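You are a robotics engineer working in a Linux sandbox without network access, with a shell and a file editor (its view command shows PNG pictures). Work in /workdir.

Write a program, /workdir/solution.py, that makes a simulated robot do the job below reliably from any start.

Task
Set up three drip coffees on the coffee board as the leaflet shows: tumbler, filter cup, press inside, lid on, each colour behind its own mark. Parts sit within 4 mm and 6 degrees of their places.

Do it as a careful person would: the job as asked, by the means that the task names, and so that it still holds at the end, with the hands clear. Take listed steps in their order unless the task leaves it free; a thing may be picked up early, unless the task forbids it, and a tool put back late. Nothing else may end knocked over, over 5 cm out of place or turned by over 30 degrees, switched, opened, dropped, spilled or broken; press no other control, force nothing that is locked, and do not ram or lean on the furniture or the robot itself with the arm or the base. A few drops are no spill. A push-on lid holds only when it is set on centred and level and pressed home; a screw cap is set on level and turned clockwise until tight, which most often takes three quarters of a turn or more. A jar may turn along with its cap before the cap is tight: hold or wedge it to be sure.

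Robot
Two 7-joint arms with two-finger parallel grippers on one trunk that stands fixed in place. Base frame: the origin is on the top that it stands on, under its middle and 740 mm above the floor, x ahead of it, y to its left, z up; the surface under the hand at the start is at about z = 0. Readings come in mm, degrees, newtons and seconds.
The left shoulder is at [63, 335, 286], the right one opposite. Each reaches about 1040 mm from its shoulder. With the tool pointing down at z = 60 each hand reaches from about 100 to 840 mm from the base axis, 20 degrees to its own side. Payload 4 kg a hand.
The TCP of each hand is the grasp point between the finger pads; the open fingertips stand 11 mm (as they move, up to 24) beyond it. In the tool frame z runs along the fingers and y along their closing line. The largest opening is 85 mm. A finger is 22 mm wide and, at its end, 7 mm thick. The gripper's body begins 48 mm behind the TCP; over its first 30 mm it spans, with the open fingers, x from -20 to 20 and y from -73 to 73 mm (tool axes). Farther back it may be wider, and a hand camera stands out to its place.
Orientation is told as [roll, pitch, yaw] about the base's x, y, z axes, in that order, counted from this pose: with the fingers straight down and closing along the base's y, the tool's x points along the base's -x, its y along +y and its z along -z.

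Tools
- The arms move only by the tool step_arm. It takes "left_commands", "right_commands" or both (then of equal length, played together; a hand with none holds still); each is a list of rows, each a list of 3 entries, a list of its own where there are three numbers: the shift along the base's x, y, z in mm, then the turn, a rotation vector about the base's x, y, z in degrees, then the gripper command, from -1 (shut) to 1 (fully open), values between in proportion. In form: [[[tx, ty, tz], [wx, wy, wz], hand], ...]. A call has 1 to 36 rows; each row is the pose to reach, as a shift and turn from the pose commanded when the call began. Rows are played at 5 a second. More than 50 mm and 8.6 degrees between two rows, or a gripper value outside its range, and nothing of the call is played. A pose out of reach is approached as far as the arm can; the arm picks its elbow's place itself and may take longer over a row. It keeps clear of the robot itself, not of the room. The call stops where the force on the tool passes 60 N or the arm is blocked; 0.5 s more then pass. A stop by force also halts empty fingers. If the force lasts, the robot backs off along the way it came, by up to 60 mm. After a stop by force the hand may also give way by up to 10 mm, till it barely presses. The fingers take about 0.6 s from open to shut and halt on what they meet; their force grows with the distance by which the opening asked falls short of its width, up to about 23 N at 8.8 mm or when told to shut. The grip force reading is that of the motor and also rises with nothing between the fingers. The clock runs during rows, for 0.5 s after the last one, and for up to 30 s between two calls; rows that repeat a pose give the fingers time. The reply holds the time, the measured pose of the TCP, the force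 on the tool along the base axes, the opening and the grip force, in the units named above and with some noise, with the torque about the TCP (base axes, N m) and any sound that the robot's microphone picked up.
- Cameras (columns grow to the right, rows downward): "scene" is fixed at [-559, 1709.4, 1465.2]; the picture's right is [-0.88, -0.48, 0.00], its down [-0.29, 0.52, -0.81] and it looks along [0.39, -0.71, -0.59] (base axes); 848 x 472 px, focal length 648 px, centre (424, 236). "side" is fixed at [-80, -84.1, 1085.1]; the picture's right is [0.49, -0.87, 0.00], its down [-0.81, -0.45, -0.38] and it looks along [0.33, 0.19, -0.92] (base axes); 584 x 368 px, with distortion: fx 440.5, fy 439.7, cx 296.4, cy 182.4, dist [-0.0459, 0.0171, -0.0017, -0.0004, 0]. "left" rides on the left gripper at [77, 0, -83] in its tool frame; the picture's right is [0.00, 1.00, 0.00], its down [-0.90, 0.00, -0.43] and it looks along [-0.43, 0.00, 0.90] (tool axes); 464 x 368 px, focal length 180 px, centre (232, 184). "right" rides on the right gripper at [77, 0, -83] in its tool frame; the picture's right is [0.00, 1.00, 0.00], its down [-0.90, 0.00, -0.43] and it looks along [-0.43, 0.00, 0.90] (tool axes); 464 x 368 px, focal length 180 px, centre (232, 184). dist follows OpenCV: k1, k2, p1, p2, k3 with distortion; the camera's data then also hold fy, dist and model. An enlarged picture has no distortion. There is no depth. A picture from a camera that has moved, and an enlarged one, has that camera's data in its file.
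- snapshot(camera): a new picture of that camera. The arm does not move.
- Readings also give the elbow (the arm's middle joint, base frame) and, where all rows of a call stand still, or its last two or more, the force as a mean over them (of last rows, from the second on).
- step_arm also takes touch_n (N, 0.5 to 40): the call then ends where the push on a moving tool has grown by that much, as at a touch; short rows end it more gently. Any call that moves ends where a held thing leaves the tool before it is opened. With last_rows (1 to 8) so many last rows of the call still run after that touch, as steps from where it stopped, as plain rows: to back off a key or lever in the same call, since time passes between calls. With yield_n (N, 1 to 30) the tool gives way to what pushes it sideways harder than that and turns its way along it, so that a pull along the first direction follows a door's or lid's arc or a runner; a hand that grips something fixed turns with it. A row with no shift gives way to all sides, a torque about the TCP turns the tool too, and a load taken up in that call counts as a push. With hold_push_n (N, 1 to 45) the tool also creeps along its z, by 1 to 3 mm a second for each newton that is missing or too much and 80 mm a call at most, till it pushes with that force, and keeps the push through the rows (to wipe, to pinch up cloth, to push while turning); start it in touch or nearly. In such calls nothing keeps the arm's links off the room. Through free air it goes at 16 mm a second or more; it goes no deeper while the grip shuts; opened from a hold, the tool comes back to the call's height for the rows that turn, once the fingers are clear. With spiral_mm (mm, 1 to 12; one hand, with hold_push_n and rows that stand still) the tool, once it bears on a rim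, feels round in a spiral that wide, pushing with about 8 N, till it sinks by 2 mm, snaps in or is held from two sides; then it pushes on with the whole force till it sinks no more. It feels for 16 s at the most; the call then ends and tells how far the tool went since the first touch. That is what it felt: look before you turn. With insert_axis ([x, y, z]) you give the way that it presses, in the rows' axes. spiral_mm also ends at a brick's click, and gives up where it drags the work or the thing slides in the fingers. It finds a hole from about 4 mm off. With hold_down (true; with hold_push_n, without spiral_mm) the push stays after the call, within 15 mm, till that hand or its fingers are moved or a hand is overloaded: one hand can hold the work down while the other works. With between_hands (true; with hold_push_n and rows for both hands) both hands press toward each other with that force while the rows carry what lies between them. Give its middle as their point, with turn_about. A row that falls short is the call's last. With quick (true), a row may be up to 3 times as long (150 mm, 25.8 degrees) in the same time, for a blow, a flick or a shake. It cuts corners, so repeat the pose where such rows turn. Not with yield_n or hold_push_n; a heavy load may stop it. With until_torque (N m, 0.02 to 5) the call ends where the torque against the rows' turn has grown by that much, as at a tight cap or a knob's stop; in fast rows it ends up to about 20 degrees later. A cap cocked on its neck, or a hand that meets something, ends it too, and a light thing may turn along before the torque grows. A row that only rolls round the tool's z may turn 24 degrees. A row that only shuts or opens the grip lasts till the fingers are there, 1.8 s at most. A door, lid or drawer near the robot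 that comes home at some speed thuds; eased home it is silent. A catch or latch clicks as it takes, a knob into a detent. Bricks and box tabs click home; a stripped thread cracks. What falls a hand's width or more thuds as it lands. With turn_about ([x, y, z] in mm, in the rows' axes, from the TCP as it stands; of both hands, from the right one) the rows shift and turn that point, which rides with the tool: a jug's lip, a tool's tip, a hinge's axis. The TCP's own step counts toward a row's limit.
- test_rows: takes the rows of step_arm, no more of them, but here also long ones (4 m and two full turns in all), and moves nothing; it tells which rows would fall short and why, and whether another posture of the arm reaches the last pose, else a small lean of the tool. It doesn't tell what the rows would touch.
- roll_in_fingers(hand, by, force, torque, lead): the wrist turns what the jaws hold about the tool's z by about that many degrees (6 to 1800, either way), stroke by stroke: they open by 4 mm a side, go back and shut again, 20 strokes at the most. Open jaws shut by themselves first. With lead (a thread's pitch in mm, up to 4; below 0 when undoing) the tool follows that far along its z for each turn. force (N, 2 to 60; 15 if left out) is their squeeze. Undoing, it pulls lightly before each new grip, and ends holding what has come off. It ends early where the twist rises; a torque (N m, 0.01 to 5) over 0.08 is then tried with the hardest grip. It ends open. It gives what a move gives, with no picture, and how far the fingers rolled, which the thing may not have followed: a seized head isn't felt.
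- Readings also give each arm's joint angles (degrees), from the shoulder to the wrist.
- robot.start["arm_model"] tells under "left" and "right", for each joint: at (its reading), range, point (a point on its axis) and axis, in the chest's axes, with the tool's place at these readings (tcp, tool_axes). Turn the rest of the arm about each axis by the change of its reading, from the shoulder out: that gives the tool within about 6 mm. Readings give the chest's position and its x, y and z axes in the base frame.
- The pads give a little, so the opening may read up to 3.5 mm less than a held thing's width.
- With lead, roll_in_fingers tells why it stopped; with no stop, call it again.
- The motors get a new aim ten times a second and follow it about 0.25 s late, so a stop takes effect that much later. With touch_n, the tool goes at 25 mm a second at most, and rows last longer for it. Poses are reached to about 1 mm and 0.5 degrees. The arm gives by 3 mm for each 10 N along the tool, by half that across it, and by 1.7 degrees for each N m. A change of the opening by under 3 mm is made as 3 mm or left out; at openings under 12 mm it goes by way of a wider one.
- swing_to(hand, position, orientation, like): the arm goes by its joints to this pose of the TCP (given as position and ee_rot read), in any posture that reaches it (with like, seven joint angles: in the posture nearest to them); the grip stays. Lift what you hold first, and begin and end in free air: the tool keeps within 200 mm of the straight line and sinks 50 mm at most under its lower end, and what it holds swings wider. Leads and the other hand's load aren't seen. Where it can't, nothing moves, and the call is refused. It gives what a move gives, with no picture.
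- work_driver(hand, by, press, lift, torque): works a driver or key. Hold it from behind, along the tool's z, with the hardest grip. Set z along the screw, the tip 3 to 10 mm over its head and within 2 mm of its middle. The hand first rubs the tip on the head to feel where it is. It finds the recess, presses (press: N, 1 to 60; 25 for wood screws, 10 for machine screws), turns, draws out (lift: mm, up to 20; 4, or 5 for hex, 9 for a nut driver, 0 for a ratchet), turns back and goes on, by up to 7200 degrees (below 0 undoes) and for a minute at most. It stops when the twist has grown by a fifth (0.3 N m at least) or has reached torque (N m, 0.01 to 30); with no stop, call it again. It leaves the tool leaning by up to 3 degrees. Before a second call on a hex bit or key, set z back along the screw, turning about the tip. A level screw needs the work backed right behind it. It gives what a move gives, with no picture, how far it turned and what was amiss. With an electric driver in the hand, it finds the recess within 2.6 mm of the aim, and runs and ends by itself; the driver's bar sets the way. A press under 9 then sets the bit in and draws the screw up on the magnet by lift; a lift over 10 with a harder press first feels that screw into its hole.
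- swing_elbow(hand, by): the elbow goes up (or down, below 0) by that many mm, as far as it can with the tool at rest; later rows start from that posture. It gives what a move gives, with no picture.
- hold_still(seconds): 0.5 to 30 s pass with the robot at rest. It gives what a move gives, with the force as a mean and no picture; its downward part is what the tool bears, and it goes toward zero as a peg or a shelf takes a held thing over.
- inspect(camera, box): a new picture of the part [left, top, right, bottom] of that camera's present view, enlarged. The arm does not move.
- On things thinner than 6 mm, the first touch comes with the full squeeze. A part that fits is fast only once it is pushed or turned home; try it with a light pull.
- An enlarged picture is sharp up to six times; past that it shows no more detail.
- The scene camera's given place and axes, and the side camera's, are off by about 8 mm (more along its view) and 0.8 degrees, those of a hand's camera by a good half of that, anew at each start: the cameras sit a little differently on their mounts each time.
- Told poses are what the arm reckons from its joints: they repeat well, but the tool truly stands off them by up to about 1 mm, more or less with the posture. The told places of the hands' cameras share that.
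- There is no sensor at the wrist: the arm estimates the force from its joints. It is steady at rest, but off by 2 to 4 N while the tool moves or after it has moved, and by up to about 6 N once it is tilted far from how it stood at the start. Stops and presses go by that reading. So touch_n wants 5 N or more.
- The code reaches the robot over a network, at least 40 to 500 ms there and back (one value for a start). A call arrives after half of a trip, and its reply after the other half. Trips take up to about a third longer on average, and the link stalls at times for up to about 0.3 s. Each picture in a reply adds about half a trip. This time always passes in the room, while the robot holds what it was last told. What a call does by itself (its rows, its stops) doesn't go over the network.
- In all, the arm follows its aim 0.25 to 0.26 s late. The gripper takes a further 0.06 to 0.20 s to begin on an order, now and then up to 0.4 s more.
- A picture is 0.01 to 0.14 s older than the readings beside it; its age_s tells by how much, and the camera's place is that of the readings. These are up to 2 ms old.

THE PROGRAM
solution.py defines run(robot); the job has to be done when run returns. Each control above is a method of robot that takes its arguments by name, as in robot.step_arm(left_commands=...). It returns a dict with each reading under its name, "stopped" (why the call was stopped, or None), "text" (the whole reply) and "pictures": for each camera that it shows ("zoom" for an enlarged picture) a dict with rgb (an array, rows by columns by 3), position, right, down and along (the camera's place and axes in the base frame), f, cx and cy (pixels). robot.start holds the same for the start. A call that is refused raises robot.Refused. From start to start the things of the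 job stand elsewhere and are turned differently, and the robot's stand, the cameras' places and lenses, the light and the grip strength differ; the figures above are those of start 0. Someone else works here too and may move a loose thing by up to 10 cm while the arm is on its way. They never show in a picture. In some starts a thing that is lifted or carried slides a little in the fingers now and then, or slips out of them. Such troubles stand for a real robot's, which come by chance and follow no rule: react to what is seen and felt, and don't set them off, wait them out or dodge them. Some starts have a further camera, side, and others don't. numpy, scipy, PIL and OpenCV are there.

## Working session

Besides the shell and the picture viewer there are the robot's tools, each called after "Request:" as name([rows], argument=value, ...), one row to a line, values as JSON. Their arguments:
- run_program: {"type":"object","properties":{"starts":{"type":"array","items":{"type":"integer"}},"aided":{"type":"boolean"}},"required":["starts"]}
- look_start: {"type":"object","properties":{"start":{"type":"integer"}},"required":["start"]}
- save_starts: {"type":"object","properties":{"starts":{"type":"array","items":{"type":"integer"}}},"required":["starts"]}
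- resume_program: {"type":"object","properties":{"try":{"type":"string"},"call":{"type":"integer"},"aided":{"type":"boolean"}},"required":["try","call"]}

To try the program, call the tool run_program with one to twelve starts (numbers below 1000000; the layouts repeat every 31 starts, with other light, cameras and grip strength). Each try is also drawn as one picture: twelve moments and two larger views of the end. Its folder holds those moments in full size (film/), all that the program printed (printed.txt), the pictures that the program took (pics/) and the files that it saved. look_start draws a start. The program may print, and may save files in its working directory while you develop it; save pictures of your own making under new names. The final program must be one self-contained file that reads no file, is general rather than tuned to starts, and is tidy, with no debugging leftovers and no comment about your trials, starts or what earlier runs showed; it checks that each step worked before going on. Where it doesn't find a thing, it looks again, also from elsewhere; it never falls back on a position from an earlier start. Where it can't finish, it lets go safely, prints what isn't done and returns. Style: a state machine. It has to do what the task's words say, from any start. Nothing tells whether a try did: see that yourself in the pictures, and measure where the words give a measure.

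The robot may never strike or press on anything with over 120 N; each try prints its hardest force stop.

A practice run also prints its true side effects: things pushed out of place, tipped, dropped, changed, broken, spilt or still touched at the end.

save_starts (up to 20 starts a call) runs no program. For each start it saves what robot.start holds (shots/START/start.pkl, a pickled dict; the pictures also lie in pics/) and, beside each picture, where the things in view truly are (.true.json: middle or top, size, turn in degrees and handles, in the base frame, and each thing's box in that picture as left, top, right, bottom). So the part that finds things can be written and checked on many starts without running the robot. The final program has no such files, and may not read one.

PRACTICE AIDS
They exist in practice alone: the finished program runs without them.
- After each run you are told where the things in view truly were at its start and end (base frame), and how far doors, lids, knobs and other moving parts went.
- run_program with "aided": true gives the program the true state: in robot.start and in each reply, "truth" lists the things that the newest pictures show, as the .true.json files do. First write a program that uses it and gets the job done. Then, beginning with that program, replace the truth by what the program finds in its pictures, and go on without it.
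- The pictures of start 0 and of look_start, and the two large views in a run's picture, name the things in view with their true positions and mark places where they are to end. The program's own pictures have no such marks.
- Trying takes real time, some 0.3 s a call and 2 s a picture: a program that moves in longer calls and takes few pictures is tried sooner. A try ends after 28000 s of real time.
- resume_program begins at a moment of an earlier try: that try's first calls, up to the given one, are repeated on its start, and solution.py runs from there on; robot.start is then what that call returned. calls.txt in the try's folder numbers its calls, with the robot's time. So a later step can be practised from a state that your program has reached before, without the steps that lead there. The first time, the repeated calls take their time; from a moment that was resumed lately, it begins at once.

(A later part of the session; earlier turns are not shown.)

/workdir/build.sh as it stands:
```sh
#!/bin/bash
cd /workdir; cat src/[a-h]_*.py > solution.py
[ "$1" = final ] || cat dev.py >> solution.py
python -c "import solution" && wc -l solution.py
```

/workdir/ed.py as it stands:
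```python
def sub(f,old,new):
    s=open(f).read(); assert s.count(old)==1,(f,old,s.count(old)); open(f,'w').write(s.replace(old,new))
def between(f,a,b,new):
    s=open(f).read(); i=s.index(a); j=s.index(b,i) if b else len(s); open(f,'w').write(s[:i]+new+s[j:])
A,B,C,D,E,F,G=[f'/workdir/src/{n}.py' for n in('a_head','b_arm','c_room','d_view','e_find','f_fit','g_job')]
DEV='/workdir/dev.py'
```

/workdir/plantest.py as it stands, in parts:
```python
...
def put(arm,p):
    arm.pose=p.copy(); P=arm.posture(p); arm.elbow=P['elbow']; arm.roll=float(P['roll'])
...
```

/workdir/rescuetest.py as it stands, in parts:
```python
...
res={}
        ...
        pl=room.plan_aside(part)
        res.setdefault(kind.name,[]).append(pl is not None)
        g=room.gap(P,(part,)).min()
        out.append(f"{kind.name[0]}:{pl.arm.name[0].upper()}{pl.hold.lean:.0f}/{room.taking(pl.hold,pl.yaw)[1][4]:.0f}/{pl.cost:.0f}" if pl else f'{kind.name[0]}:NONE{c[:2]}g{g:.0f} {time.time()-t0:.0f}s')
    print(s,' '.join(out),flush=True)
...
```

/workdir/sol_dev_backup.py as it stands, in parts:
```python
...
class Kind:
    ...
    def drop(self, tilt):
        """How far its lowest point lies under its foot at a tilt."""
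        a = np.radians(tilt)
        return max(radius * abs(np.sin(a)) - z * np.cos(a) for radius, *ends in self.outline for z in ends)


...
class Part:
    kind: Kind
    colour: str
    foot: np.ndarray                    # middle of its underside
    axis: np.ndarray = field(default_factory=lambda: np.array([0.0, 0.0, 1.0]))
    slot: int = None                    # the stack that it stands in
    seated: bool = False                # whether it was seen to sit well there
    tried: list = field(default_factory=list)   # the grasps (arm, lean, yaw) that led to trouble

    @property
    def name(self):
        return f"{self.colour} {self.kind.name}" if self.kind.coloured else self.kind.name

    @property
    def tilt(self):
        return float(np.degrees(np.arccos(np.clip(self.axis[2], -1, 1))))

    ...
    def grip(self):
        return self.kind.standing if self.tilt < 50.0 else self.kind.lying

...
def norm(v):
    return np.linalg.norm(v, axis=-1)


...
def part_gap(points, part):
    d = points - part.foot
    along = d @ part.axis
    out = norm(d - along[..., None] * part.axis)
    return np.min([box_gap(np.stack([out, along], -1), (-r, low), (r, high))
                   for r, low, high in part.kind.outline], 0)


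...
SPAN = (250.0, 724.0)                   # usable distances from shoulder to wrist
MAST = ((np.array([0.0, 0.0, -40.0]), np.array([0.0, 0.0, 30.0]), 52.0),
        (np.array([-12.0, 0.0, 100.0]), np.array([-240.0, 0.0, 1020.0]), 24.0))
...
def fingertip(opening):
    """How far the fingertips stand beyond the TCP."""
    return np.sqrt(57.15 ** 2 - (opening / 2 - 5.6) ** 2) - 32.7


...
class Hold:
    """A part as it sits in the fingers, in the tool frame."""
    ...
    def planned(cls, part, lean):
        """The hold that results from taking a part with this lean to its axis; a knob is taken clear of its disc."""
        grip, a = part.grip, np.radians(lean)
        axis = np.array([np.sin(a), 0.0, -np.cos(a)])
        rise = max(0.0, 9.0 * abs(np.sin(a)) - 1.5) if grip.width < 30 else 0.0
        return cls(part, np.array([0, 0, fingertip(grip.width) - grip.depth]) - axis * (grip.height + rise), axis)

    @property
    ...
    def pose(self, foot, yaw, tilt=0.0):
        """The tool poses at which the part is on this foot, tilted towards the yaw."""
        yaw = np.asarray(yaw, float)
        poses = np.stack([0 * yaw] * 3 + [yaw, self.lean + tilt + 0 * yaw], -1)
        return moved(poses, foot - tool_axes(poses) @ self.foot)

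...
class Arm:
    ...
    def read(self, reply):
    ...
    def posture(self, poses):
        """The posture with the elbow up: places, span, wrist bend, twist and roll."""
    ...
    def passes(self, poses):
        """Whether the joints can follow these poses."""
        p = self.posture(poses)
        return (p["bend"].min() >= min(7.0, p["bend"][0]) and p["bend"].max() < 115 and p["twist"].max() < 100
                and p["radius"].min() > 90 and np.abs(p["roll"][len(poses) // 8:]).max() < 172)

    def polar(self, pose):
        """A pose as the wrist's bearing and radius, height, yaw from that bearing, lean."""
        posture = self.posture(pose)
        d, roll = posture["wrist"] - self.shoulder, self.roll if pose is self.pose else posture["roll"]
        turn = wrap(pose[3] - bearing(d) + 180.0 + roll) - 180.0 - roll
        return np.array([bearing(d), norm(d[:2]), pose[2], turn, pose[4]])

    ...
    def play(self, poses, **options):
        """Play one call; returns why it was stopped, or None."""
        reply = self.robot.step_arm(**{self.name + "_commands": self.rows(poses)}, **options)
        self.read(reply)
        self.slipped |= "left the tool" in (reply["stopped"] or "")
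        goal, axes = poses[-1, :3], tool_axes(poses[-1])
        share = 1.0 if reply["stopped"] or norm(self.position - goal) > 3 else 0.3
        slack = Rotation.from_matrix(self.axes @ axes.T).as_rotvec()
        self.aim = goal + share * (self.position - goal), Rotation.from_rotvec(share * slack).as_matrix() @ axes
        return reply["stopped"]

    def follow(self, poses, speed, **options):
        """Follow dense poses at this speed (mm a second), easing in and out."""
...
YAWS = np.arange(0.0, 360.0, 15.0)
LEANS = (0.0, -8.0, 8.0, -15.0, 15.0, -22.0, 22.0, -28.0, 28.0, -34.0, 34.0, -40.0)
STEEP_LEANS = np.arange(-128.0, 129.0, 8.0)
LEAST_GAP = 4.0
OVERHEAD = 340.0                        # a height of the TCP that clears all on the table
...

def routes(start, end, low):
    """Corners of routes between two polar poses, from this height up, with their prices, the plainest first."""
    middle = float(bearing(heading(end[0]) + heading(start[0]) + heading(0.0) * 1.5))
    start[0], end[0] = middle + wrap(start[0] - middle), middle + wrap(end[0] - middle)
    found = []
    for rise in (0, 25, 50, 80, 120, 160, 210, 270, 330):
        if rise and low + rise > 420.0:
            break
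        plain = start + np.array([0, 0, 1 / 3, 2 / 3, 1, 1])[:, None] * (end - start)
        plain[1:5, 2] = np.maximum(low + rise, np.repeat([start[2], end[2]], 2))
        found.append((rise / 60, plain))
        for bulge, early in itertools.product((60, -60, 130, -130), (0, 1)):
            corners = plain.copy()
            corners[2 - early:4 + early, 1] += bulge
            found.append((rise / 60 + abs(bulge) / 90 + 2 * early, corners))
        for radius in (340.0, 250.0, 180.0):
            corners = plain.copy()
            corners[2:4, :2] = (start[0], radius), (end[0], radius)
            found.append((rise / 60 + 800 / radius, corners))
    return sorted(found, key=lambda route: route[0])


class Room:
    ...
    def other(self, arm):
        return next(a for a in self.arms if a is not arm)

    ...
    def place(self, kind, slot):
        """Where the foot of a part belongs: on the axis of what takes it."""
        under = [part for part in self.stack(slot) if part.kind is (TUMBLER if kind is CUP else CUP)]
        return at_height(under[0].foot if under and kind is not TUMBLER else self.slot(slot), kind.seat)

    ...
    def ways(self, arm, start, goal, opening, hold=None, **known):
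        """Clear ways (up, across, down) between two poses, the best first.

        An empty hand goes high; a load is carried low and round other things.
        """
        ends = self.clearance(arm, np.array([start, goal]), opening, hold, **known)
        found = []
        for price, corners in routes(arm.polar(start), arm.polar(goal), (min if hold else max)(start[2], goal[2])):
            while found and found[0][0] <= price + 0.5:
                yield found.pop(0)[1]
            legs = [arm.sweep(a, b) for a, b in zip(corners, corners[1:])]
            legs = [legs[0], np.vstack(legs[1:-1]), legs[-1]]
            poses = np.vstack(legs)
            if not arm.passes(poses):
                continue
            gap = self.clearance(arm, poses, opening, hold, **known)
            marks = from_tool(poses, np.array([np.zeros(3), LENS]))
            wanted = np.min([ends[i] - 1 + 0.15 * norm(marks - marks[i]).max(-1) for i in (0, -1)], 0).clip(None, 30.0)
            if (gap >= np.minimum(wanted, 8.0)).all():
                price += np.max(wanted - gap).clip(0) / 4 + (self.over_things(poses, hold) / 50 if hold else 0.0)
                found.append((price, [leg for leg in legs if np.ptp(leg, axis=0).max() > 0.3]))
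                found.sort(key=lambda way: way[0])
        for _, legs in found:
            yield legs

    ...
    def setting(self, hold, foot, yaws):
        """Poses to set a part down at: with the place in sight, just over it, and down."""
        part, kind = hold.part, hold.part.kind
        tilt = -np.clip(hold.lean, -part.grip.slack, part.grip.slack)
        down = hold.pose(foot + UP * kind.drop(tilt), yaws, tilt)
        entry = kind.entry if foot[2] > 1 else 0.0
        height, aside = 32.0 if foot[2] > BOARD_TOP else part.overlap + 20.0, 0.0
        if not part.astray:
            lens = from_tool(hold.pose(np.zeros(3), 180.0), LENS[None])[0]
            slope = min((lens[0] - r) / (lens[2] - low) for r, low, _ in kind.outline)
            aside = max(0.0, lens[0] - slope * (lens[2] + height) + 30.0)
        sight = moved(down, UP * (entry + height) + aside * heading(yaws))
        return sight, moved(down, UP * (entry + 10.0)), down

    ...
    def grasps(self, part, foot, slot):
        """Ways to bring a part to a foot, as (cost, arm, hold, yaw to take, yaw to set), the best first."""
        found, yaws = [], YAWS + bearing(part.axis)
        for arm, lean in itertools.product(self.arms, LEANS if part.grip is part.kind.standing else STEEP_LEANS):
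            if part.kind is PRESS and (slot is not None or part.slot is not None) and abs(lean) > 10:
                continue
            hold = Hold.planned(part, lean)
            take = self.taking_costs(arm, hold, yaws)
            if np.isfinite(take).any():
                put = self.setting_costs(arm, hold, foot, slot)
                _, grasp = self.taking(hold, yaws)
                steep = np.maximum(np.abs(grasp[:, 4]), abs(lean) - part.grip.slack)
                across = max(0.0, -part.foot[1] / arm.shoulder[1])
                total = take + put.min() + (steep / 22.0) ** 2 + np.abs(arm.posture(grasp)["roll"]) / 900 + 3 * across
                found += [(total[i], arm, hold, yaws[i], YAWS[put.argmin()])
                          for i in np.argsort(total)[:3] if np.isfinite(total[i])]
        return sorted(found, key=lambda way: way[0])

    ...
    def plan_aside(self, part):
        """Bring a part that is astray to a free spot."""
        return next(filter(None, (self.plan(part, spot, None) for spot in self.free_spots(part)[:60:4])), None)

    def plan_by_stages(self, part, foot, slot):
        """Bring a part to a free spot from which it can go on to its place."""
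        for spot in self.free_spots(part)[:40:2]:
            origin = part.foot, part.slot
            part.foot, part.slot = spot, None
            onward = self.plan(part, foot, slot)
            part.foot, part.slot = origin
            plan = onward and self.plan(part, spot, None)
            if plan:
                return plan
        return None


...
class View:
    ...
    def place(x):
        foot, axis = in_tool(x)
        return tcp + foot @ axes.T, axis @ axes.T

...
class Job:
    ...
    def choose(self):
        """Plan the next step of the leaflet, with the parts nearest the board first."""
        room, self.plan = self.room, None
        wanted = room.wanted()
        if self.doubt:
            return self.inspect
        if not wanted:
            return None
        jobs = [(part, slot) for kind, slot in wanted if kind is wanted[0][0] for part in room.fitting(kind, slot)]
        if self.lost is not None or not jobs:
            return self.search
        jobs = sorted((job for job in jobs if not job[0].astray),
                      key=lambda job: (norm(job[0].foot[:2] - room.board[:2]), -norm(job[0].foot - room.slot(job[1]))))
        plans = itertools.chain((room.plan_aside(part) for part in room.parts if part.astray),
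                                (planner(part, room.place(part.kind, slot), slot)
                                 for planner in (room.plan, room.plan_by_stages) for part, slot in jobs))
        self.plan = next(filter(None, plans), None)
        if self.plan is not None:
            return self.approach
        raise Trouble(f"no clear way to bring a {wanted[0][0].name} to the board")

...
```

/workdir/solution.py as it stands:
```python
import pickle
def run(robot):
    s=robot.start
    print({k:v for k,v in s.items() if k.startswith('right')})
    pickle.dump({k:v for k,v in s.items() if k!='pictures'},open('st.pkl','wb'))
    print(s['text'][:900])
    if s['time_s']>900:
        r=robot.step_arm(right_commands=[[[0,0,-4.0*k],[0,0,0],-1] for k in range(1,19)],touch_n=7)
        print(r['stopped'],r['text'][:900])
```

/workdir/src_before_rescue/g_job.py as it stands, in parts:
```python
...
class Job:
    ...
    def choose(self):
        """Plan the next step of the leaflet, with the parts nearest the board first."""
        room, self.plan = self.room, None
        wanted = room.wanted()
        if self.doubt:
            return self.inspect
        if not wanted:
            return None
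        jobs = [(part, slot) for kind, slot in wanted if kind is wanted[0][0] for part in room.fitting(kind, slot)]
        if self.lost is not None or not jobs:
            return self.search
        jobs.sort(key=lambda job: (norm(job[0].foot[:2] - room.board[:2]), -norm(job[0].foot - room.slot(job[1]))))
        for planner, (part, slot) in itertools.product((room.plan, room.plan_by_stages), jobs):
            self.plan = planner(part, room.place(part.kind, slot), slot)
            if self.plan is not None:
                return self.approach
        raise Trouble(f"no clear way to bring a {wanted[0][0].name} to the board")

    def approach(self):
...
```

```bash
cd /workdir && cat > e5.py <<'E'
from ed import *
sub(B,'''    axis: np.ndarray

    @classmethod
    def planned(cls, part, lean):''','''    axis: np.ndarray
    tilt: float = 0.0                   # at which it is to be set down

    @classmethod
    def planned(cls, part, lean, tilt=0.0):''')
sub(B,'''        return cls(part, np.array([0, 0, fingertip(grip.width) - grip.depth]) - axis * (grip.height + rise), axis)
''','''        point = np.array([0.0, 0.0, fingertip(grip.width) - grip.depth])
        return cls(part, point - axis * (grip.height + rise), axis, tilt)

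    @classmethod
    def choices(cls, part):
        """The holds to try; a part that lies is set down nearly upright, or else laid down elsewhere."""
        if part.grip is part.kind.standing:
            return [cls.planned(part, lean) for lean in LEANS]
        return [cls.planned(part, lean, -np.clip(lean, -slack, slack))
                for lean in STEEP_LEANS for slack in (part.grip.slack, 180.0)]
''')
between(C,'LEANS = (0.0','LEAST_GAP','')
sub(B,"MAST = ((np","""LEANS = (0.0, -8.0, 8.0, -15.0, 15.0, -22.0, 22.0, -28.0, 28.0, -34.0, 34.0, -40.0)
STEEP_LEANS = np.arange(-136.0, 137.0, 8.0)
MAST = ((np""")
sub(C,'''        tilt = -np.clip(hold.lean, -part.grip.slack, part.grip.slack)
        down = hold.pose(foot + UP * kind.drop(tilt), yaws, tilt)
''','''        down = hold.pose(foot + UP * kind.drop(hold.tilt), yaws, hold.tilt)
''')
between(C,'''        for arm, lean in itertools.product(self.arms, LEANS if''','''            take = self.taking_costs''','''        for arm, hold in itertools.product(self.arms, Hold.choices(part)):
            if part.kind is PRESS and (slot is not None or part.slot is not None) and abs(hold.lean) > 10:
                continue
''')
between(C,'''                steep = np.maximum''','''                found += [(total''','''                steep = np.maximum(np.abs(grasp[:, 4]), abs(hold.lean + hold.tilt)) / 22.0
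                across = max(0.0, -part.foot[1] / arm.shoulder[1])
                total = (take + put.min() + steep ** 2 + np.abs(arm.posture(grasp)["roll"]) / 900.0 + 3.0 * across
                         + 25.0 * (abs(hold.tilt) > part.grip.slack + 1))
''')
sub(C,'''def routes(start, end, low):
    """Corners of routes between two polar poses, from this height up, with their prices, the plainest first."""''','''def routes(start, end, low, empty):
    """Corners of routes between two polar poses, from this height up, with their prices, the plainest first."""''')
sub(C,'''    return sorted(found, key=lambda route: route[0])''','''    if empty and max(abs(start[4]), abs(end[4])) > 10:
        upright = np.ones((6, 5))
        upright[1:5, 4] = 0.0
        found += [(price + 0.7, corners * upright) for price, corners in found]
    return sorted(found, key=lambda route: route[0])''')
sub(C,'''        for price, corners in routes(arm.polar(start), arm.polar(goal), (min if hold else max)(start[2], goal[2])):''','''        low = (min if hold else max)(start[2], goal[2])
        for price, corners in routes(arm.polar(start), arm.polar(goal), low, hold is None):''')
between(B,'''        """Whether the joints can follow these poses."""''','''    def polar(self''','''        """Whether the joints can follow these poses, going no further past a limit than they begin."""
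        p = self.posture(poses)
        values = np.array([p["bend"], -p["bend"], p["twist"], -p["radius"]])
        return ((values.max(1) <= np.maximum([115.0, -7.0, 100.0, -90.0], values[:, 0])).all()
                and np.abs(p["roll"][len(poses) // 8:]).max() < 172)

''')
sub(B,'''        return reply["stopped"]

    def follow''','''        return reply["stopped"] or ("a pose is out of reach" if norm(self.position - goal) > 25 else None)

    def follow''')
sub(C,'''        """Bring a part that is astray to a free spot."""''','''        """Bring a part to a free spot."""''')
sub(C,'''    def plan_by_stages(self''','''    def neighbours(self, part):
        """The loose parts that stand close to one, the nearest first."""
        gaps = {other: part_gap(part.middle, other) - part.kind.radius for other in self.parts
                if other is not part and other.slot is None}
        return sorted((other for other in gaps if gaps[other] < 45.0), key=gaps.get)

    def plan_by_stages(self''')
between(G,'''        jobs = sorted((job for job in jobs if not''','''        self.plan = next(filter''','''        jobs.sort(key=lambda job: (norm(job[0].foot[:2] - room.board[:2]), -norm(job[0].foot - room.slot(job[1]))))
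        plans = itertools.chain((room.plan_aside(part) for part in room.parts if part.astray),
                                (planner(part, room.place(part.kind, slot), slot)
                                 for planner in (room.plan, room.plan_by_stages)
                                 for part, slot in jobs if not part.astray),
                                (room.plan_aside(other) for part, _ in jobs for other in room.neighbours(part)))
''')
E
python e5.py; ./build.sh; python - <<'E'
s=open('/workdir/rescuetest.py').read()
s=s.replace("""        res.setdefault""","""        extra=''
        if pl is None:
            for o in room.neighbours(part):
                q=room.plan_aside(o)
                if q:
                    o.foot=q.foot; extra+='+'; pl=room.plan_aside(part)
                    if pl: break
        if pl and abs(pl.hold.tilt)>part.grip.slack+1: extra+='RELAY'
        res.setdefault""").replace("""/{pl.cost:.0f}" if pl""","""/{pl.cost:.0f}{extra}" if pl""")
open('/workdir/rescuetest.py','w').write(s)
E
(timeout 570 python rescuetest.py 0 2 > r0.txt 2>&1 &  timeout 570 python rescuetest.py 1 2 > r1.txt 2>&1; wait); cat r0.txt r1.txt | grep "NONE\|tumbler\|RELAY\|+\|Error"
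```

```text
1931 solution.py
0 t:L64/-23/6 c:R64/-38/4+ p:R-104/20/7 l:L96/-39/4
2 t:L-56/31/4+ c:R64/-38/5 p:L88/-36/4 l:NONE[ 68.5 -73.3]g3 8s
6 t:R-72/15/8 c:R72/-30/4 p:NONE[295.4 145.5]g7 7s l:R96/-39/5
8 t:L56/-31/4 c:R64/-38/4+ p:R120/-4/27RELAY l:NONE[ 124.5 -240.3]g125 6s
10 t:NONE[201.4 -13. ]g18 9s c:L-72/30/6 p:R-104/20/10 l:L-112/23/8
12 t:L56/-31/3+ c:L64/-38/5 p:R-128/-3/32RELAY l:R88/-48/9
14 t:L-72/15/7 c:L64/-38/5 p:L88/-36/4 l:NONE[ 205.6 -354.1]g101 14s
16 t:L-80/7/10 c:R64/-38/4 p:L88/-36/4 l:R-136/-1/26RELAY
18 t:L-80/7/9+ c:R-80/22/7 p:L88/-36/5 l:NONE[320.1 -39.6]g9 7s
20 t:L-64/23/5 c:R64/-38/4 p:R136/12/27RELAY l:R-136/-1/26RELAY
22 t:R56/-31/4 c:L-80/22/9 p:R88/-36/5 l:NONE[ 400.5 -359.6]g19 5s
24 t:NONE[490.2  42.8]g13 6s c:R64/-38/4 p:NONE[140.  -96.9]g7 8s l:L-128/7/29RELAY
26 t:R56/-31/6 c:L64/-38/5 p:L88/-37/8 l:NONE[ 315.1 -107.5]g4 6s
28 t:R48/-39/7 c:L64/-38/4 p:NONE[209.3  14.5]g11 8s l:R96/-39/5
30 t:R56/-31/3 c:L64/-38/7 p:R-128/-3/32RELAY l:NONE[ 209.  -455.3]g140 7s
{'tumbler': (14, 16), 'cup': (16, 16), 'press': (13, 16), 'lid': (9, 16)}
1 t:R56/-31/4 c:R-120/-18/27RELAY p:R104/-20/8 l:R96/-39/4
5 t:L-64/23/5 c:R72/-30/5 p:L88/-36/4 l:NONE[111.   27.7]g12 6s
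9 t:L56/-31/5 c:L96/-6/11 p:L80/-45/9 l:R128/-8/29RELAY
11 t:L48/-39/4 c:L64/-38/5 p:R-128/-4/28RELAY l:L136/1/26RELAY
13 t:L-64/23/6+ c:R-72/30/4 p:R88/-36/6 l:R96/-39/4
15 t:R56/-31/4 c:NONE[ 267.7 -104.5]g5 13s p:R96/-28/7 l:NONE[ 179.7 -409.7]g104 5s
17 t:R-72/15/8 c:R88/-14/9 p:R136/12/28RELAY l:NONE[ 156.6 -193.2]g9 7s
23 t:R-72/15/11 c:L64/-38/4 p:NONE[166.7 362.7]g60 13s l:R96/-39/4
27 t:R56/-31/4+ c:R80/-22/6 p:NONE[296.   57.1]g3 8s l:L112/-23/9
29 t:L88/1/26+RELAY c:R-72/30/5 p:L-128/-4/26RELAY l:R96/-39/4
{'tumbler': (15, 15), 'cup': (14, 15), 'press': (13, 15), 'lid': (12, 15)}
```

Request:
run_program(starts=[25,28,29,30], aided=true)

```text
start 25: the program ran to its end; ended at 845 s after 495 calls; force stops 0; side effects: none; picture: runs/016_start25/film.png
truly, at the start (base frame, mm): coffee board middle [230.0, 42.0, 11.0], turned -78.0 degrees; milk tumbler middle [435.0, 277.0, 39.0], turned -64.0 degrees; filter cup middle [389.0, -334.0, 33.0], turned -105.0 degrees; filter press middle [181.0, 277.0, 15.0], turned 54.0 degrees; filter lid middle [156.0, -423.0, 15.0], turned -84.0 degrees; milk tumbler middle [352.0, 352.0, 39.0], turned -89.0 degrees; filter cup middle [281.0, -487.0, 33.0], turned 20.0 degrees; filter press middle [207.0, 369.0, 15.0], turned -90.0 degrees; filter lid middle [302.0, -188.0, 15.0], turned -94.0 degrees; milk tumbler middle [405.0, 464.0, 39.0], turned -148.0 degrees; filter cup middle [400.0, -178.0, 33.0], turned -81.0 degrees; filter press middle [249.0, 459.0, 15.0], turned -69.0 degrees; filter lid middle [185.0, -288.0, 15.0], turned -54.0 degrees; leaflet middle [589.0, -53.0, 133.0], turned -97.0 degrees
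truly, at the end (base frame, mm): coffee board middle [230.0, 42.0, 11.0], turned -78.0 degrees; milk tumbler middle [259.0, -59.0, 51.0], turned -109.0 degrees; filter cup middle [501.0, 175.0, 34.0], turned 152.0 degrees; filter press middle [181.0, 277.0, 15.0], turned 54.0 degrees; filter lid middle [156.0, -423.0, 15.0], turned -84.0 degrees; milk tumbler middle [238.0, 44.0, 51.0], turned -149.0 degrees; filter cup middle [239.0, 44.0, 117.0], turned -1.0 degrees; filter press middle [207.0, 369.0, 15.0], turned -90.0 degrees; filter lid middle [302.0, -188.0, 15.0], turned -94.0 degrees; milk tumbler middle [217.0, 147.0, 51.0], turned 136.0 degrees; filter cup middle [259.0, -58.0, 117.0], turned -66.0 degrees; filter press middle [249.0, 459.0, 15.0], turned -69.0 degrees; filter lid middle [185.0, -288.0, 15.0], turned -54.0 degrees
[193 343.7] carry: the silver cup left the fingers
[196 348.8] the silver cup is not where it was
[318 533.6] carry: the gold cup left the fingers
[321 543.9] the gold cup is not where it was
[488 807.0] choose: no clear way to bring a cup to the board
[488 807.0] choose: no clear way to bring a cup to the board
[488 807.0] choose: no clear way to bring a cup to the board
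[488 807.0] choose: no clear way to bring a cup to the board
[488 807.0] choose: no clear way to bring a cup to the board
[488 807.0] choose: no clear way to bring a cup to the board
[488 807.0] choose: no clear way to bring a cup to the board
[488 807.0] choose: no clear way to bring a cup to the board
[488 807.0] choose: no clear way to bring a cup to the board
[488 807.0] choose: no clear way to bring a cup to the board
[488 807.0] choose: no clear way to bring a cup to the board
[488 807.0] choose: no clear way to bring a cup to the board
[493 844.9] not done: the cup behind the silver mark
[493 844.9] not done: the press behind the silver mark
[493 844.9] not done: the press behind the gold mark
[493 844.9] not done: the press behind the red mark
[493 844.9] not done: the lid behind the silver mark
[493 844.9] not done: the lid behind the gold mark
[493 844.9] not done: the lid behind the red mark
[493 844.9] dev: calls 493 pictures 114 robot time 844.9 cpu 163

start 28: the program ran to its end; ended at 681 s after 413 calls; force stops 0; side effects: none; picture: runs/016_start28/film.png
truly, at the start (base frame, mm): coffee board middle [241.0, 89.0, 11.0], turned 166.0 degrees; milk tumbler middle [435.0, 259.0, 39.0], turned -72.0 degrees; filter cup middle [413.0, -306.0, 33.0], turned -87.0 degrees; filter press middle [165.0, 254.0, 15.0], turned -96.0 degrees; filter lid middle [283.0, -429.0, 15.0], turned -52.0 degrees; milk tumbler middle [362.0, 360.0, 39.0], turned -88.0 degrees; filter cup middle [395.0, -463.0, 33.0], turned 166.0 degrees; filter press middle [264.0, 292.0, 15.0], turned 85.0 degrees; filter lid middle [343.0, -78.0, 15.0], turned -79.0 degrees; milk tumbler middle [485.0, 411.0, 39.0], turned -69.0 degrees; filter cup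 middle [245.0, -68.0, 33.0], turned -80.0 degrees; filter press middle [223.0, 477.0, 15.0], turned 4.0 degrees; filter lid middle [202.0, -261.0, 15.0], turned -83.0 degrees; leaflet middle [591.0, -20.0, 133.0], turned -86.0 degrees
truly, at the end (base frame, mm): coffee board middle [241.0, 89.0, 11.0], turned 166.0 degrees; milk tumbler middle [137.0, 107.0, 51.0], turned -132.0 degrees; filter cup middle [341.0, 57.0, 117.0], turned -27.0 degrees; filter press middle [341.0, 58.0, 127.0], turned -126.0 degrees; filter lid middle [341.0, 58.0, 159.0], turned 53.0 degrees; milk tumbler middle [340.0, 56.0, 51.0], turned -152.0 degrees; filter cup middle [238.0, 82.0, 117.0], turned -74.0 degrees; filter press middle [138.0, 107.0, 127.0], turned 26.0 degrees; filter lid middle [238.0, 82.0, 159.0], turned -64.0 degrees; milk tumbler middle [238.0, 81.0, 51.0], turned -138.0 degrees; filter cup middle [137.0, 107.0, 117.0], turned -48.0 degrees; filter press middle [238.0, 82.0, 127.0], turned -127.0 degrees; filter lid middle [137.0, 108.0, 159.0], turned -53.0 degrees
[140 233.7] carry: the tumbler left the fingers
[141 236.1] the tumbler is not where it was
[178 291.2] the tumbler is not where it was
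[412 680.7] three drip coffees are set up
[412 680.7] dev: calls 412 pictures 104 robot time 680.7 cpu 55

start 29: the program ran to its end; ended at 1361 s after 779 calls; force stops 0; side effects: none; picture: runs/016_start29/film.png
truly, at the start (base frame, mm): coffee board middle [282.0, 48.0, 11.0], turned 64.0 degrees; milk tumbler middle [351.0, 283.0, 39.0], turned -89.0 degrees; filter cup middle [372.0, -321.0, 33.0], turned -89.0 degrees; filter press middle [261.0, 273.0, 15.0], turned -97.0 degrees; filter lid middle [236.0, -393.0, 15.0], turned -55.0 degrees; milk tumbler middle [384.0, 375.0, 39.0], turned -95.0 degrees; filter cup middle [506.0, -422.0, 33.0], turned -99.0 degrees; filter press middle [227.0, 383.0, 15.0], turned -100.0 degrees; filter lid middle [208.0, -197.0, 15.0], turned 130.0 degrees; milk tumbler middle [472.0, 421.0, 39.0], turned -128.0 degrees; filter cup middle [426.0, -215.0, 33.0], turned 173.0 degrees; filter press middle [333.0, 485.0, 15.0], turned -53.0 degrees; filter lid middle [313.0, -225.0, 15.0], turned -72.0 degrees; leaflet middle [547.0, 91.0, 133.0], turned -89.0 degrees
truly, at the end (base frame, mm): coffee board middle [282.0, 48.0, 11.0], turned 64.0 degrees; milk tumbler middle [228.0, -44.0, 51.0], turned -135.0 degrees; filter cup middle [230.0, -180.0, 33.0], turned 45.0 degrees; filter press middle [261.0, 273.0, 15.0], turned -97.0 degrees; filter lid middle [236.0, -393.0, 15.0], turned -55.0 degrees; milk tumbler middle [275.0, 52.0, 51.0], turned 175.0 degrees; filter cup middle [275.0, 52.0, 117.0], turned -10.0 degrees; filter press middle [227.0, 383.0, 15.0], turned -100.0 degrees; filter lid middle [192.0, -226.0, 15.0], turned 148.0 degrees; milk tumbler middle [320.0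, 145.0, 51.0], turned 172.0 degrees; filter cup middle [320.0, 146.0, 117.0], turned -156.0 degrees; filter press middle [333.0, 485.0, 15.0], turned -53.0 degrees; filter lid middle [313.0, -225.0, 15.0], turned -72.0 degrees
[158 290.6] take: the tumbler left the fingers
[161 299.5] the tumbler is not where it was
[232 433.8] carry: the red cup left the fingers
[235 441.6] the red cup is not where it was
[295 552.3] carry: the silver cup left the fingers
[298 560.8] the silver cup is not where it was
[778 1361.3] not done: the cup behind the silver mark
[778 1361.3] not done: the press behind the silver mark
[778 1361.3] not done: the press behind the gold mark
[778 1361.3] not done: the press behind the red mark
[778 1361.3] not done: the lid behind the silver mark
[778 1361.3] not done: the lid behind the gold mark
[778 1361.3] not done: the lid behind the red mark
[778 1361.3] dev: calls 778 pictures 186 robot time 1361.3 cpu 151

start 30: the program ran to its end; ended at 969 s after 591 calls; force stops 0; side effects: none; picture: runs/016_start30/film.png
truly, at the start (base frame, mm): coffee board middle [198.0, 0.0, 11.0], turned -68.0 degrees; milk tumbler middle [382.0, 152.0, 39.0], turned -89.0 degrees; filter cup middle [403.0, -359.0, 33.0], turned -78.0 degrees; filter press middle [218.0, 232.0, 15.0], turned -88.0 degrees; filter lid middle [169.0, -409.0, 15.0], turned -120.0 degrees; milk tumbler middle [408.0, 313.0, 39.0], turned -97.0 degrees; filter cup middle [415.0, -513.0, 33.0], turned -79.0 degrees; filter press middle [176.0, 326.0, 15.0], turned -121.0 degrees; filter lid middle [179.0, -268.0, 15.0], turned -95.0 degrees; milk tumbler middle [436.0, 417.0, 39.0], turned -164.0 degrees; filter cup middle [391.0, -139.0, 33.0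], turned 179.0 degrees; filter press middle [232.0, 433.0, 15.0], turned 128.0 degrees; filter lid middle [320.0, -254.0, 15.0], turned -106.0 degrees; leaflet middle [580.0, -48.0, 133.0], turned -95.0 degrees
truly, at the end (base frame, mm): coffee board middle [198.0, 0.0, 11.0], turned -68.0 degrees; milk tumbler middle [245.0, -95.0, 51.0], turned -117.0 degrees; filter cup middle [167.0, 100.0, 117.0], turned 1.0 degrees; filter press middle [246.0, -94.0, 127.0], turned -152.0 degrees; filter lid middle [167.0, 100.0, 159.0], turned -15.0 degrees; milk tumbler middle [206.0, 2.0, 51.0], turned -172.0 degrees; filter cup middle [207.0, 3.0, 117.0], turned 2.0 degrees; filter press middle [207.0, 2.0, 127.0], turned -153.0 degrees; filter lid middle [207.0, 2.0, 159.0], turned -65.0 degrees; milk tumbler middle [166.0, 99.0, 51.0], turned 107.0 degrees; filter cup middle [246.0, -94.0, 117.0], turned -166.0 degrees; filter press middle [167.0, 100.0, 127.0], turned 7.0 degrees; filter lid middle [247.0, -94.0, 159.0], turned -61.0 degrees
[196 326.7] carry: the silver cup left the fingers
[197 329.1] the silver cup is not where it was
[259 437.9] carry: the gold cup left the fingers
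[262 443.1] the gold cup is not where it was
[347 583.4] carry: the press left the fingers
[348 585.7] the press is not where it was
[404 680.9] carry: the press left the fingers
[408 695.2] the press is not where it was
[458 768.9] the press is not where it was
[588 969.3] three drip coffees are set up
[588 969.3] dev: calls 588 pictures 140 robot time 969.3 cpu 83
```

```bash
cd /workdir; for r in 25 28 29 30; do echo "== $r"; grep -h "stray\|lies\|DEV drop\|DEV blob.*None\|\. stop.*left the\|not where" runs/016_start$r/dev.txt | cut -c1-140 | head -42; done
```

```text
== 25
[193 335.9] DEV drop silver cup carry [ 383.8 -132.8  246. ] 55.2
[193 343.7]    . stop 193 343.7 INJECTED: the held thing left the tool [185.0, 546.4, 359.5] [383.8, -132.8, 246.0] []
[196 348.8] the silver cup is not where it was
[224 388.1] DEV blob [520. 230.  12.] None
[228 392.5] DEV blob [520. 230.  12.] None
[237 407.4] DEV blob [ 255. -550.   12.] None
[240 410.4] DEV blob [ 255. -550.   12.] None
[247 420.0] DEV stray cup [259.9 -58.5 150. ] [235.1 -69.5 190.8] 92 0.29
[254 427.5] DEV stray cup [239.  44.  90.] [264.8  49.4 130.5] 63 0.31
[262 437.2] DEV stray cup [251.  -60.8   0. ] [248.8 -94.2  29.2] 108 0.39
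[269 448.2] DEV stray cup [230.4  42.1   0. ] [261.8 102.9  55.8] 79 0.42
[280 470.7] DEV stray cup [217.6 146.9  90. ] [236.8 149.7 125.8] 66 0.31
[287 478.7] DEV stray cup [209.8 145.1   0. ] [237.2 182.9  38. ] 79 0.42
[295 492.4] DEV stray cup [520. 230.   0.] [501.4 175.2  34. ] 104 0.7
[305 507.2] DEV stray cup [ 255. -550.    0.] [ 259.  -503.4   47.8] 37 0.23
[318 528.6] DEV drop gold cup carry [ 288.6 -483.4  150.8] 55.9
[318 533.6]    . stop 318 533.6 INJECTED: the held thing left the tool [184.9, 546.7, 360.2] [288.6, -483.4, 150.8] []
[321 543.9] the gold cup is not where it was
[358 593.7] DEV stray cup [260.  -58.5 150. ] [290.6 -66.5 189.3] 88 0.34
[366 603.3] DEV stray cup [251.  -60.8   0. ] [281.2   4.6  57.8] 75 0.41
[374 615.2] DEV stray cup [238.9  43.8  90. ] [268.3  31.  134.3] 86 0.31
[383 626.2] DEV stray cup [230.4  42.1   0. ] [276.   13.7  58.8] 77 0.42
[394 650.0] DEV stray cup [217.5 146.9  90. ] [236.7 151.5 127.8] 66 0.31
[403 661.0] DEV stray cup [209.8 145.1   0. ] [236.6 182.9  37.8] 78 0.42
[477 794.8] DEV blob [510. 190.  12.] None
[481 799.3] DEV blob [510. 190.  12.] None
[488 807.0] DEV stray cup [510. 190.   0.] [502.6 175.8  33.2] 101 0.76
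== 28
[140 223.7] DEV drop tumbler carry [367.1 337.9 167.4] 0.0
[140 233.7]    . stop 140 233.7 INJECTED: the held thing left the tool [367.1, 337.9, 167.4] [145.3, -564.6, 360.0] []
[141 236.1] the tumbler is not where it was
[178 291.2] the tumbler is not where it was
== 29
[158 290.6]    . stop 158 290.6 stopped in row 10 (left hand): the held thing left the tool; the commanded pose is now the measured one [473
[161 299.5] the tumbler is not where it was
[177 323.2] DEV blob [435. 355.  12.] None
[181 329.3] DEV blob [435. 355.  12.] None
[187 335.3] DEV stray tumbler [435. 355.   0.] [435.6 355.   27. ] 85 0.87
[191 345.8] DEV lies tumbler left [433.3 352.8 121.7  61.9   2.5] 88.0 0.95
[232 433.8]    . stop 232 433.8 stopped in row 4 (right hand): the held thing left the tool; the commanded pose is now the measured one [185
[235 441.6] the red cup is not where it was
[295 543.3] DEV drop silver cup carry [ 220.2 -102.   191.4] 56.8
[295 552.3]    . stop 295 552.3 INJECTED: the held thing left the tool [185.0, 545.9, 359.4] [220.2, -102.0, 191.4] []
[298 560.8] the silver cup is not where it was
[324 606.0] DEV blob [ 550. -480.   12.] None
[328 611.1] DEV blob [ 550. -480.   12.] None
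[335 620.8] DEV stray cup [227.4 -44.6  90. ] [258.  -66.2 119. ] 90 0.36
[343 630.9] DEV stray cup [236.2 -46.3   0. ] [ 237.  -114.7   39.3] 111 0.5
[351 644.2] DEV stray cup [274.   50.9  90. ] [304.6  22.1 109. ] 88 0.39
[359 654.7] DEV stray cup [282.5  47.9   0. ] [350.9 -18.1  44.3] 97 0.5
[369 676.1] DEV stray cup [320.8 145.8 150. ] [352.  131.4 194. ] 94 0.36
[376 684.5] DEV stray cup [328.9 142.1   0. ] [380.3 127.5  60.4] 124 0.42
[387 708.0] DEV stray cup [ 550. -480.    0.] [ 592.8 -449.2   35.2] 110 0.24
[451 820.7] DEV stray cup [236.2 -46.3   0. ] [ 249.4 -109.9   59.3] 113 0.43
[459 834.2] DEV stray cup [227.4 -44.6  90. ] [257.4 -68.  125. ] 87 0.38
[467 844.7] DEV stray cup [282.5  47.9   0. ] [289.9  -9.7  38.8] 83 0.44
[474 856.1] DEV stray cup [274.1  51.4 150. ] [297.5  43.2 175.2] 123 0.39
[484 873.7] DEV stray cup [328.9 142.1   0. ] [336.9  83.1  35.8] 84 0.4
[492 886.8] DEV stray cup [320.8 145.8 150. ] [351.4 115.2 185.3] 94 0.36
[533 954.7] DEV stray cup [236.2 -46.3   0. ] [ 233.2 -115.3   30.3] 107 0.44
[541 969.5] DEV stray cup [227.4 -44.6  90. ] [249.6 -70.4 133. ] 91 0.41
[550 982.0] DEV stray cup [282.5  47.9   0. ] [291.7 -12.1  39.8] 80 0.44
[558 996.0] DEV stray cup [274.1  51.4 150. ] [301.7  37.  197. ] 91 0.42
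[568 1013.5] DEV stray cup [328.9 142.1   0. ] [343.5  87.3  71.8] 83 0.41
[577 1027.5] DEV stray cup [320.8 145.8 150. ] [351.4 116.4 185. ] 94 0.37
[618 1095.3] DEV stray cup [236.2 -46.3   0. ] [ 241.8 -103.3   48. ] 95 0.4
[625 1108.4] DEV stray cup [227.4 -44.6  90. ] [251. -71. 132.] 90 0.4
[633 1119.2] DEV stray cup [282.5  47.9   0. ] [337.3  70.9  66.8] 76 0.44
[641 1133.3] DEV stray cup [274.1  51.4 150. ] [301.1  37.6 191.8] 91 0.42
[652 1152.3] DEV stray cup [328.9 142.1   0. ] [343.7  87.5  70.8] 83 0.41
[661 1166.5] DEV stray cup [320.8 145.8 150. ] [354.4 121.8 188.8] 89 0.36
[699 1227.1] DEV stray cup [236.2 -46.3   0. ] [ 254.  -111.7   59.2] 110 0.43
[706 1239.9] DEV stray cup [227.4 -44.6  90. ] [251.4 -69.8 133. ] 90 0.39
[714 1250.4] DEV stray cup [282.5  47.9   0. ] [335.1  69.3  54. ] 78 0.44
[721 1263.0] DEV stray cup [274.1  51.4 150. ] [302.9  42.2 197.8] 91 0.4
== 30
[196 326.7]    . stop 196 326.7 stopped in row 5 (right hand): the held thing left the tool; the commanded pose is now the measured one [184
[197 329.1] the silver cup is not where it was
[259 429.5] DEV drop gold cup carry [ 410.3 -240.6  287.3] 56.2
[259 437.9]    . stop 259 437.9 INJECTED: the held thing left the tool [185.2, 546.9, 359.8] [410.3, -240.6, 287.3] []
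[262 443.1] the gold cup is not where it was
[301 496.6] DEV stray cup [ 440. -240.    0.] [ 436.2 -251.    34.1] 5 0.93
[305 502.9] DEV lies gold cup right [ 435.3 -251.5  125.4 -139.5    4.6] 0.0 0.85
[347 573.2] DEV drop press carry [261.4 172.8 159.9] 0.0
[347 583.4]    . stop 347 583.4 INJECTED: the held thing left the tool [184.8, 547.4, 359.5] [261.4, 172.8, 159.9] []
[348 585.7] the press is not where it was
[404 673.7] DEV drop press carry [213.2 183.7 232.2] 14.4
[404 680.9]    . stop 404 680.9 INJECTED: the held thing left the tool [184.2, 546.7, 358.8] [213.2, 183.7, 232.2] []
[408 695.2] the press is not where it was
[458 768.9] the press is not where it was
```

```bash
cd /workdir && grep -A14 "^\[262 " runs/016_start30/dev.txt | cut -c1-150; grep "^\[4[0-6]" runs/016_start30/dev.txt | cut -c1-150 | tail -16; sed -n '/^\[187/,/^\[215/p' runs/016_start29/dev.txt | cut -c1-150; grep "^\[15[0-9]" runs/016_start29/dev.txt | cut -c1-250
```

```text
[262 443.1] the gold cup is not where it was
[271 456.0] DEV seat silver cup [ 1.  -2.7 -0.9] 0.2 0.87
[275 460.4] DEV seat tumbler [ 0.2 -1.1  1. ] 0.2 1.0
[278 462.7] DEV seat red cup [ 0.8 -2.9 -1.2] 0.9 0.79
[291 483.7] DEV blob [ 440. -240.   12.] ('silver lid', array([ 427.3, -252. ,    0. ]))
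[295 489.7] DEV blob [ 185. -395.   12.] ('silver lid', array([ 169.5, -409.2,    0. ]))
[301 496.6] DEV stray cup [ 440. -240.    0.] [ 436.2 -251.    34.1] 5 0.93
[305 502.9] DEV lies gold cup right [ 435.3 -251.5  125.4 -139.5    4.6] 0.0 0.85
[307 508.7] DEV grip gold cup 56.2 [-1.2  0.1 -0.9]
[313 519.9]    . stop 313 519.9 stopped in row 14 (right hand): the force on the tool changed by as much as was asked; the commanded pose now  [184.8,
[321 533.1] DEV take gold cup right [ 416.6 -380.4    0. ] [-0.2 -0.   0. ] 0.79 [-0.6 -0.1 -0.4]
[322 535.2] DEV grip gold cup 55.4 [-1.9  0.5 -1. ]
[328 548.5] DEV hold gold cup [-0.5  0.2  0.9] -0.3 0.98
[328 548.5] DEV under tumbler [-0.4  3.2  0. ] [-0.3  2.1  0. ] 1.0
[330 551.1] DEV hold gold cup [ 0.1  0.  -0. ] -0.1 0.98
[404 680.9] carry: the press left the fingers
[408 695.2] the press is not where it was
[416 704.6] DEV seat silver cup [ 0.   0.5 -1. ] 0.2 0.83
[419 707.5] DEV seat gold cup [ 0.8  0.6 -0.9] 0.3 0.94
[423 711.2] DEV seat press [ 0.8  1.7 -1.1] 0.4 0.96
[436 731.2] DEV blob [230. 175.  12.] ('press', array([229.3, 172.9,   0. ]))
[442 742.0] DEV take press left [229.5 173.6   0. ] [-0.3 -0.   0. ] 1.0 [ 0.4 -0.   0.5]
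[443 743.5] DEV grip press 14.0 [-0.7  0.6 -0.8]
[447 750.7] DEV hold press [-0.5  0.3  0.3] 0.0 0.96
[447 750.7] DEV under gold cup [ 0.3 -2.5  0. ] [0.8 0.2 0. ] 0.97
[449 753.1] DEV hold press [-0.1 -0.   0.2] -0.0 0.84
[451 758.9]    . stop 451 758.9 stopped in row 12 (left hand): the force on the tool changed by as much as was asked; the commanded pose now l [210.1,
[451 758.9] DEV down press [ 0.1 -0.2  0.1] [-0.2  0.4 -1.5] [-0.7  0.6  1. ]
[454 762.6] DEV seat press [ 0.4 -0.6 -0.5] 0.3 1.0
[458 768.9] the press is not where it was
[469 783.6] DEV blob [180. 435.  12.] ('press', array([179.8, 436.9,   0. ]))
[187 335.3] DEV stray tumbler [435. 355.   0.] [435.6 355.   27. ] 85 0.87
[191 345.8] DEV lies tumbler left [433.3 352.8 121.7  61.9   2.5] 88.0 0.95
[193 352.5] DEV grip tumbler 54.8 [-1.2  0.2  0.2]
[206 381.6] DEV take tumbler left [458.3 419.7   0. ] [ 0.  -0.1  0. ] 0.76 [-0.6 -0.  -0.3]
[207 384.1] DEV grip tumbler 57.2 [-0.9  0.2 -0.2]
[212 393.5] DEV hold tumbler [-0.3 -0.4  0. ] 0.1 0.73
[212 393.5] DEV board [-0.3 -0.  -0. ] 1.0
[214 396.4] DEV hold tumbler [ 0.   0.1 -0.1] 0.1 0.9
[216 401.5]    . stop 216 401.5 stopped in row 10 (left hand): the force on the tool changed by as much as was asked; the commanded pose now l [320.4,
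[216 401.5] DEV down tumbler [ 0.2 -0.   0.1] [-0.9 -0.7 -0.4] [-0.4 -0.1  2.4]
[219 405.8] DEV seat tumbler [-0.5 -0.5  0.5] 0.3 0.98
[228 426.4] DEV take red cup right [ 424.8 -215.     0. ] [0.1 0.  0. ] 0.93 [ 0.1  0.1 -0.5]
[229 428.8] DEV grip red cup 56.4 [ 0.5 -1.2  0.8]
[232 433.8]    . stop 232 433.8 stopped in row 4 (right hand): the held thing left the tool; the commanded pose is now the measured one [185.3, 546.4,
[232 433.8] carry: the red cup left the fingers
[233 436.9]    . stop 233 436.9 stopped in row 12 (right hand): the force on the tool changed by as much as was asked; the commanded pose now  [185.4,
[235 441.6] the red cup is not where it was
[241 448.3] DEV seat tumbler [-1.3 -1.4  0.4] 0.2 1.0
[245 453.4] DEV seat tumbler [-1.1 -0.   0.8] 0.1 1.0
[253 469.0] DEV seat tumbler [-0.5 -0.4  1. ] 0.1 1.0
[264 487.7] DEV blob [ 465. -210.   12.] ('red cup', array([ 451.3, -213.4,    0. ]))
[270 499.4] DEV take red cup right [ 451.3 -213.1    0. ] [ 0.3 -0.6  0. ] 0.98 [-0.3 -0.2  0.4]
[271 501.9] DEV grip red cup 56.8 [ 2.1 -0.5 -0.4]
[276 510.9] DEV hold red cup [-0.4 -0.   0.3] -0.1 0.97
[276 510.9] DEV under tumbler [-1.8 -0.2  0. ] [-2.2 -0.5  0. ] 0.92
[278 514.2] DEV hold red cup [ 0. -0. -0.] 0.0 1.0
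[280 519.5]    . stop 280 519.5 stopped in row 11 (right hand): the force on the tool changed by as much as was asked; the commanded pose now  [185.0,
[280 519.5] DEV down red cup [-0.   0.9  0.4] [0.5 0.5 0.5] [-1.2 -0.3  1.6]
[283 523.6] DEV seat red cup [-0.1 -0.3 -0.6] 0.2 0.99
[290 538.1] DEV take silver cup right [ 370.9 -321.     0. ] [-0.   0.2  0. ] 1.0 [-0.2  0.1 -0.4]
[291 540.6] DEV grip silver cup 56.8 [-0.2  0.   1.5]
[295 543.3] DEV drop silver cup carry [ 220.2 -102.   191.4] 56.8
[295 552.3]    . stop 295 552.3 INJECTED: the held thing left the tool [185.0, 545.9, 359.4] [220.2, -102.0, 191.4] []
[295 552.3] carry: the silver cup left the fingers
[298 560.8] the silver cup is not where it was
[300 560.8] DEV seat tumbler [-1.6 -1.8  0.8] 0.2 1.0
[301 560.8] DEV seat tumbler [-1.4 -0.5  0.6] 0.3 0.97
[309 579.0] DEV seat red cup [ 1.3  0.7 -1.1] 0.2 0.81
[324 606.0] DEV blob [ 550. -480.   12.] None
[328 611.1] DEV blob [ 550. -480.   12.] None
[335 620.8] DEV stray cup [227.4 -44.6  90. ] [258.  -66.2 119. ] 90 0.36
[343 630.9] DEV stray cup [236.2 -46.3   0. ] [ 237.  -114.7   39.3] 111 0.5
[351 644.2] DEV stray cup [274.   50.9  90. ] [304.6  22.1 109. ] 88 0.39
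[359 654.7] DEV stray cup [282.5  47.9   0. ] [350.9 -18.1  44.3] 97 0.5
[369 676.1] DEV stray cup [320.8 145.8 150. ] [352.  131.4 194. ] 94 0.36
[376 684.5] DEV stray cup [328.9 142.1   0. ] [380.3 127.5  60.4] 124 0.42
[387 708.0] DEV stray cup [ 550. -480.    0.] [ 592.8 -449.2   35.2] 110 0.24
[393 719.8] DEV take gold cup right [ 505.5 -422.4    0. ] [-0.3  0.3  0. ] 0.99 [ 0.1  0.  -0.2]
[394 722.2] DEV grip gold cup 56.8 [ 1.1 -1.7  1.1]
[399 732.1] DEV hold gold cup [-0.3  0.   0.1] -0.1 0.99
[399 732.1] DEV under tumbler [0.1 0.8 0. ] [-1.2  0.3  0. ] 0.99
[401 735.1] DEV hold gold cup [ 0.1  0.  -0.1] -0.0 0.99
[403 740.3]    . stop 403 740.3 stopped in row 11 (right hand): the force on the tool changed by as much as was asked; the commanded pose now  [184.5,
[403 740.3] DEV down gold cup [-0.6 -0.3  0. ] [0.9 0.9 0.3] [-2.3 -0.7  1.5]
[406 744.4] DEV seat gold cup [ 0.  -0.3 -0.7] 0.2 0.98
[451 820.7] DEV stray cup [236.2 -46.3   0. ] [ 249.4 -109.9   59.3] 113 0.43
[459 834.2] DEV stray cup [227.4 -44.6  90. ] [257.4 -68.  125. ] 87 0.38
[467 844.7] DEV stray cup [282.5  47.9   0. ] [289.9  -9.7  38.8] 83 0.44
[474 856.1] DEV stray cup [274.1  51.4 150. ] [297.5  43.2 175.2] 123 0.39
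[484 873.7] DEV stray cup [328.9 142.1   0. ] [336.9  83.1  35.8] 84 0.4
[492 886.8] DEV stray cup [320.8 145.8 150. ] [351.4 115.2 185.3] 94 0.36
[533 954.7] DEV stray cup [236.2 -46.3   0. ] [ 233.2 -115.3   30.3] 107 0.44
[541 969.5] DEV stray cup [227.4 -44.6  90. ] [249.6 -70.4 133. ] 91 0.41
[550 982.0] DEV stray cup [282.5  47.9   0. ] [291.7 -12.1  39.8] 80 0.44
[558 996.0] DEV stray cup [274.1  51.4 150. ] [301.7  37.  197. ] 91 0.42
[568 1013.5] DEV stray cup [328.9 142.1   0. ] [343.5  87.3  71.8] 83 0.41
[577 1027.5] DEV stray cup [320.8 145.8 150. ] [351.4 116.4 185. ] 94 0.37
[618 1095.3] DEV stray cup [236.2 -46.3   0. ] [ 241.8 -103.3   48. ] 95 0.4
[625 1108.4] DEV stray cup [227.4 -44.6  90. ] [251. -71. 132.] 90 0.4
[633 1119.2] DEV stray cup [282.5  47.9   0. ] [337.3  70.9  66.8] 76 0.44
[641 1133.3] DEV stray cup [274.1  51.4 150. ] [301.1  37.6 191.8] 91 0.42
[652 1152.3] DEV stray cup [328.9 142.1   0. ] [343.7  87.5  70.8] 83 0.41
[661 1166.5] DEV stray cup [320.8 145.8 150. ] [354.4 121.8 188.8] 89 0.36
[699 1227.1] DEV stray cup [236.2 -46.3   0. ] [ 254.  -111.7   59.2] 110 0.43
[706 1239.9] DEV stray cup [227.4 -44.6  90. ] [251.4 -69.8 133. ] 90 0.39
[714 1250.4] DEV stray cup [282.5  47.9   0. ] [335.1  69.3  54. ] 78 0.44
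[721 1263.0] DEV stray cup [274.1  51.4 150. ] [302.9  42.2 197.8] 91 0.4
[732 1282.2] DEV stray cup [328.9 142.1   0. ] [348.5  94.7  75.8] 83 0.41
[740 1294.5] DEV stray cup [320.8 145.8 150. ] [353.8 121.8 188.8] 89 0.37
[778 1361.3] not done: the cup behind the silver mark
[778 1361.3] not done: the press behind the silver mark
[778 1361.3] not done: the press behind the gold mark
[778 1361.3] not done: the press behind the red mark
[778 1361.3] not done: the lid behind the silver mark
[778 1361.3] not done: the lid behind the gold mark
[778 1361.3] not done: the lid behind the red mark
[778 1361.3] dev: calls 778 pictures 186 robot time 1361.3 cpu 151
[156 285.6] DEV take tumbler left [473.1 421.1   0. ] [0.1 0.5 0. ] 0.75 [0.3 0.5 0. ]
[157 288.0] DEV grip tumbler 57.2 [-0.6 -0.4  1.5]
[158 290.6]    . stop 158 290.6 stopped in row 10 (left hand): the held thing left the tool; the commanded pose is now the measured one [473.2, 420.9, 117.4] [144.5, -564.9, 359.9] []
[158 290.6] take: the tumbler left the fingers
```

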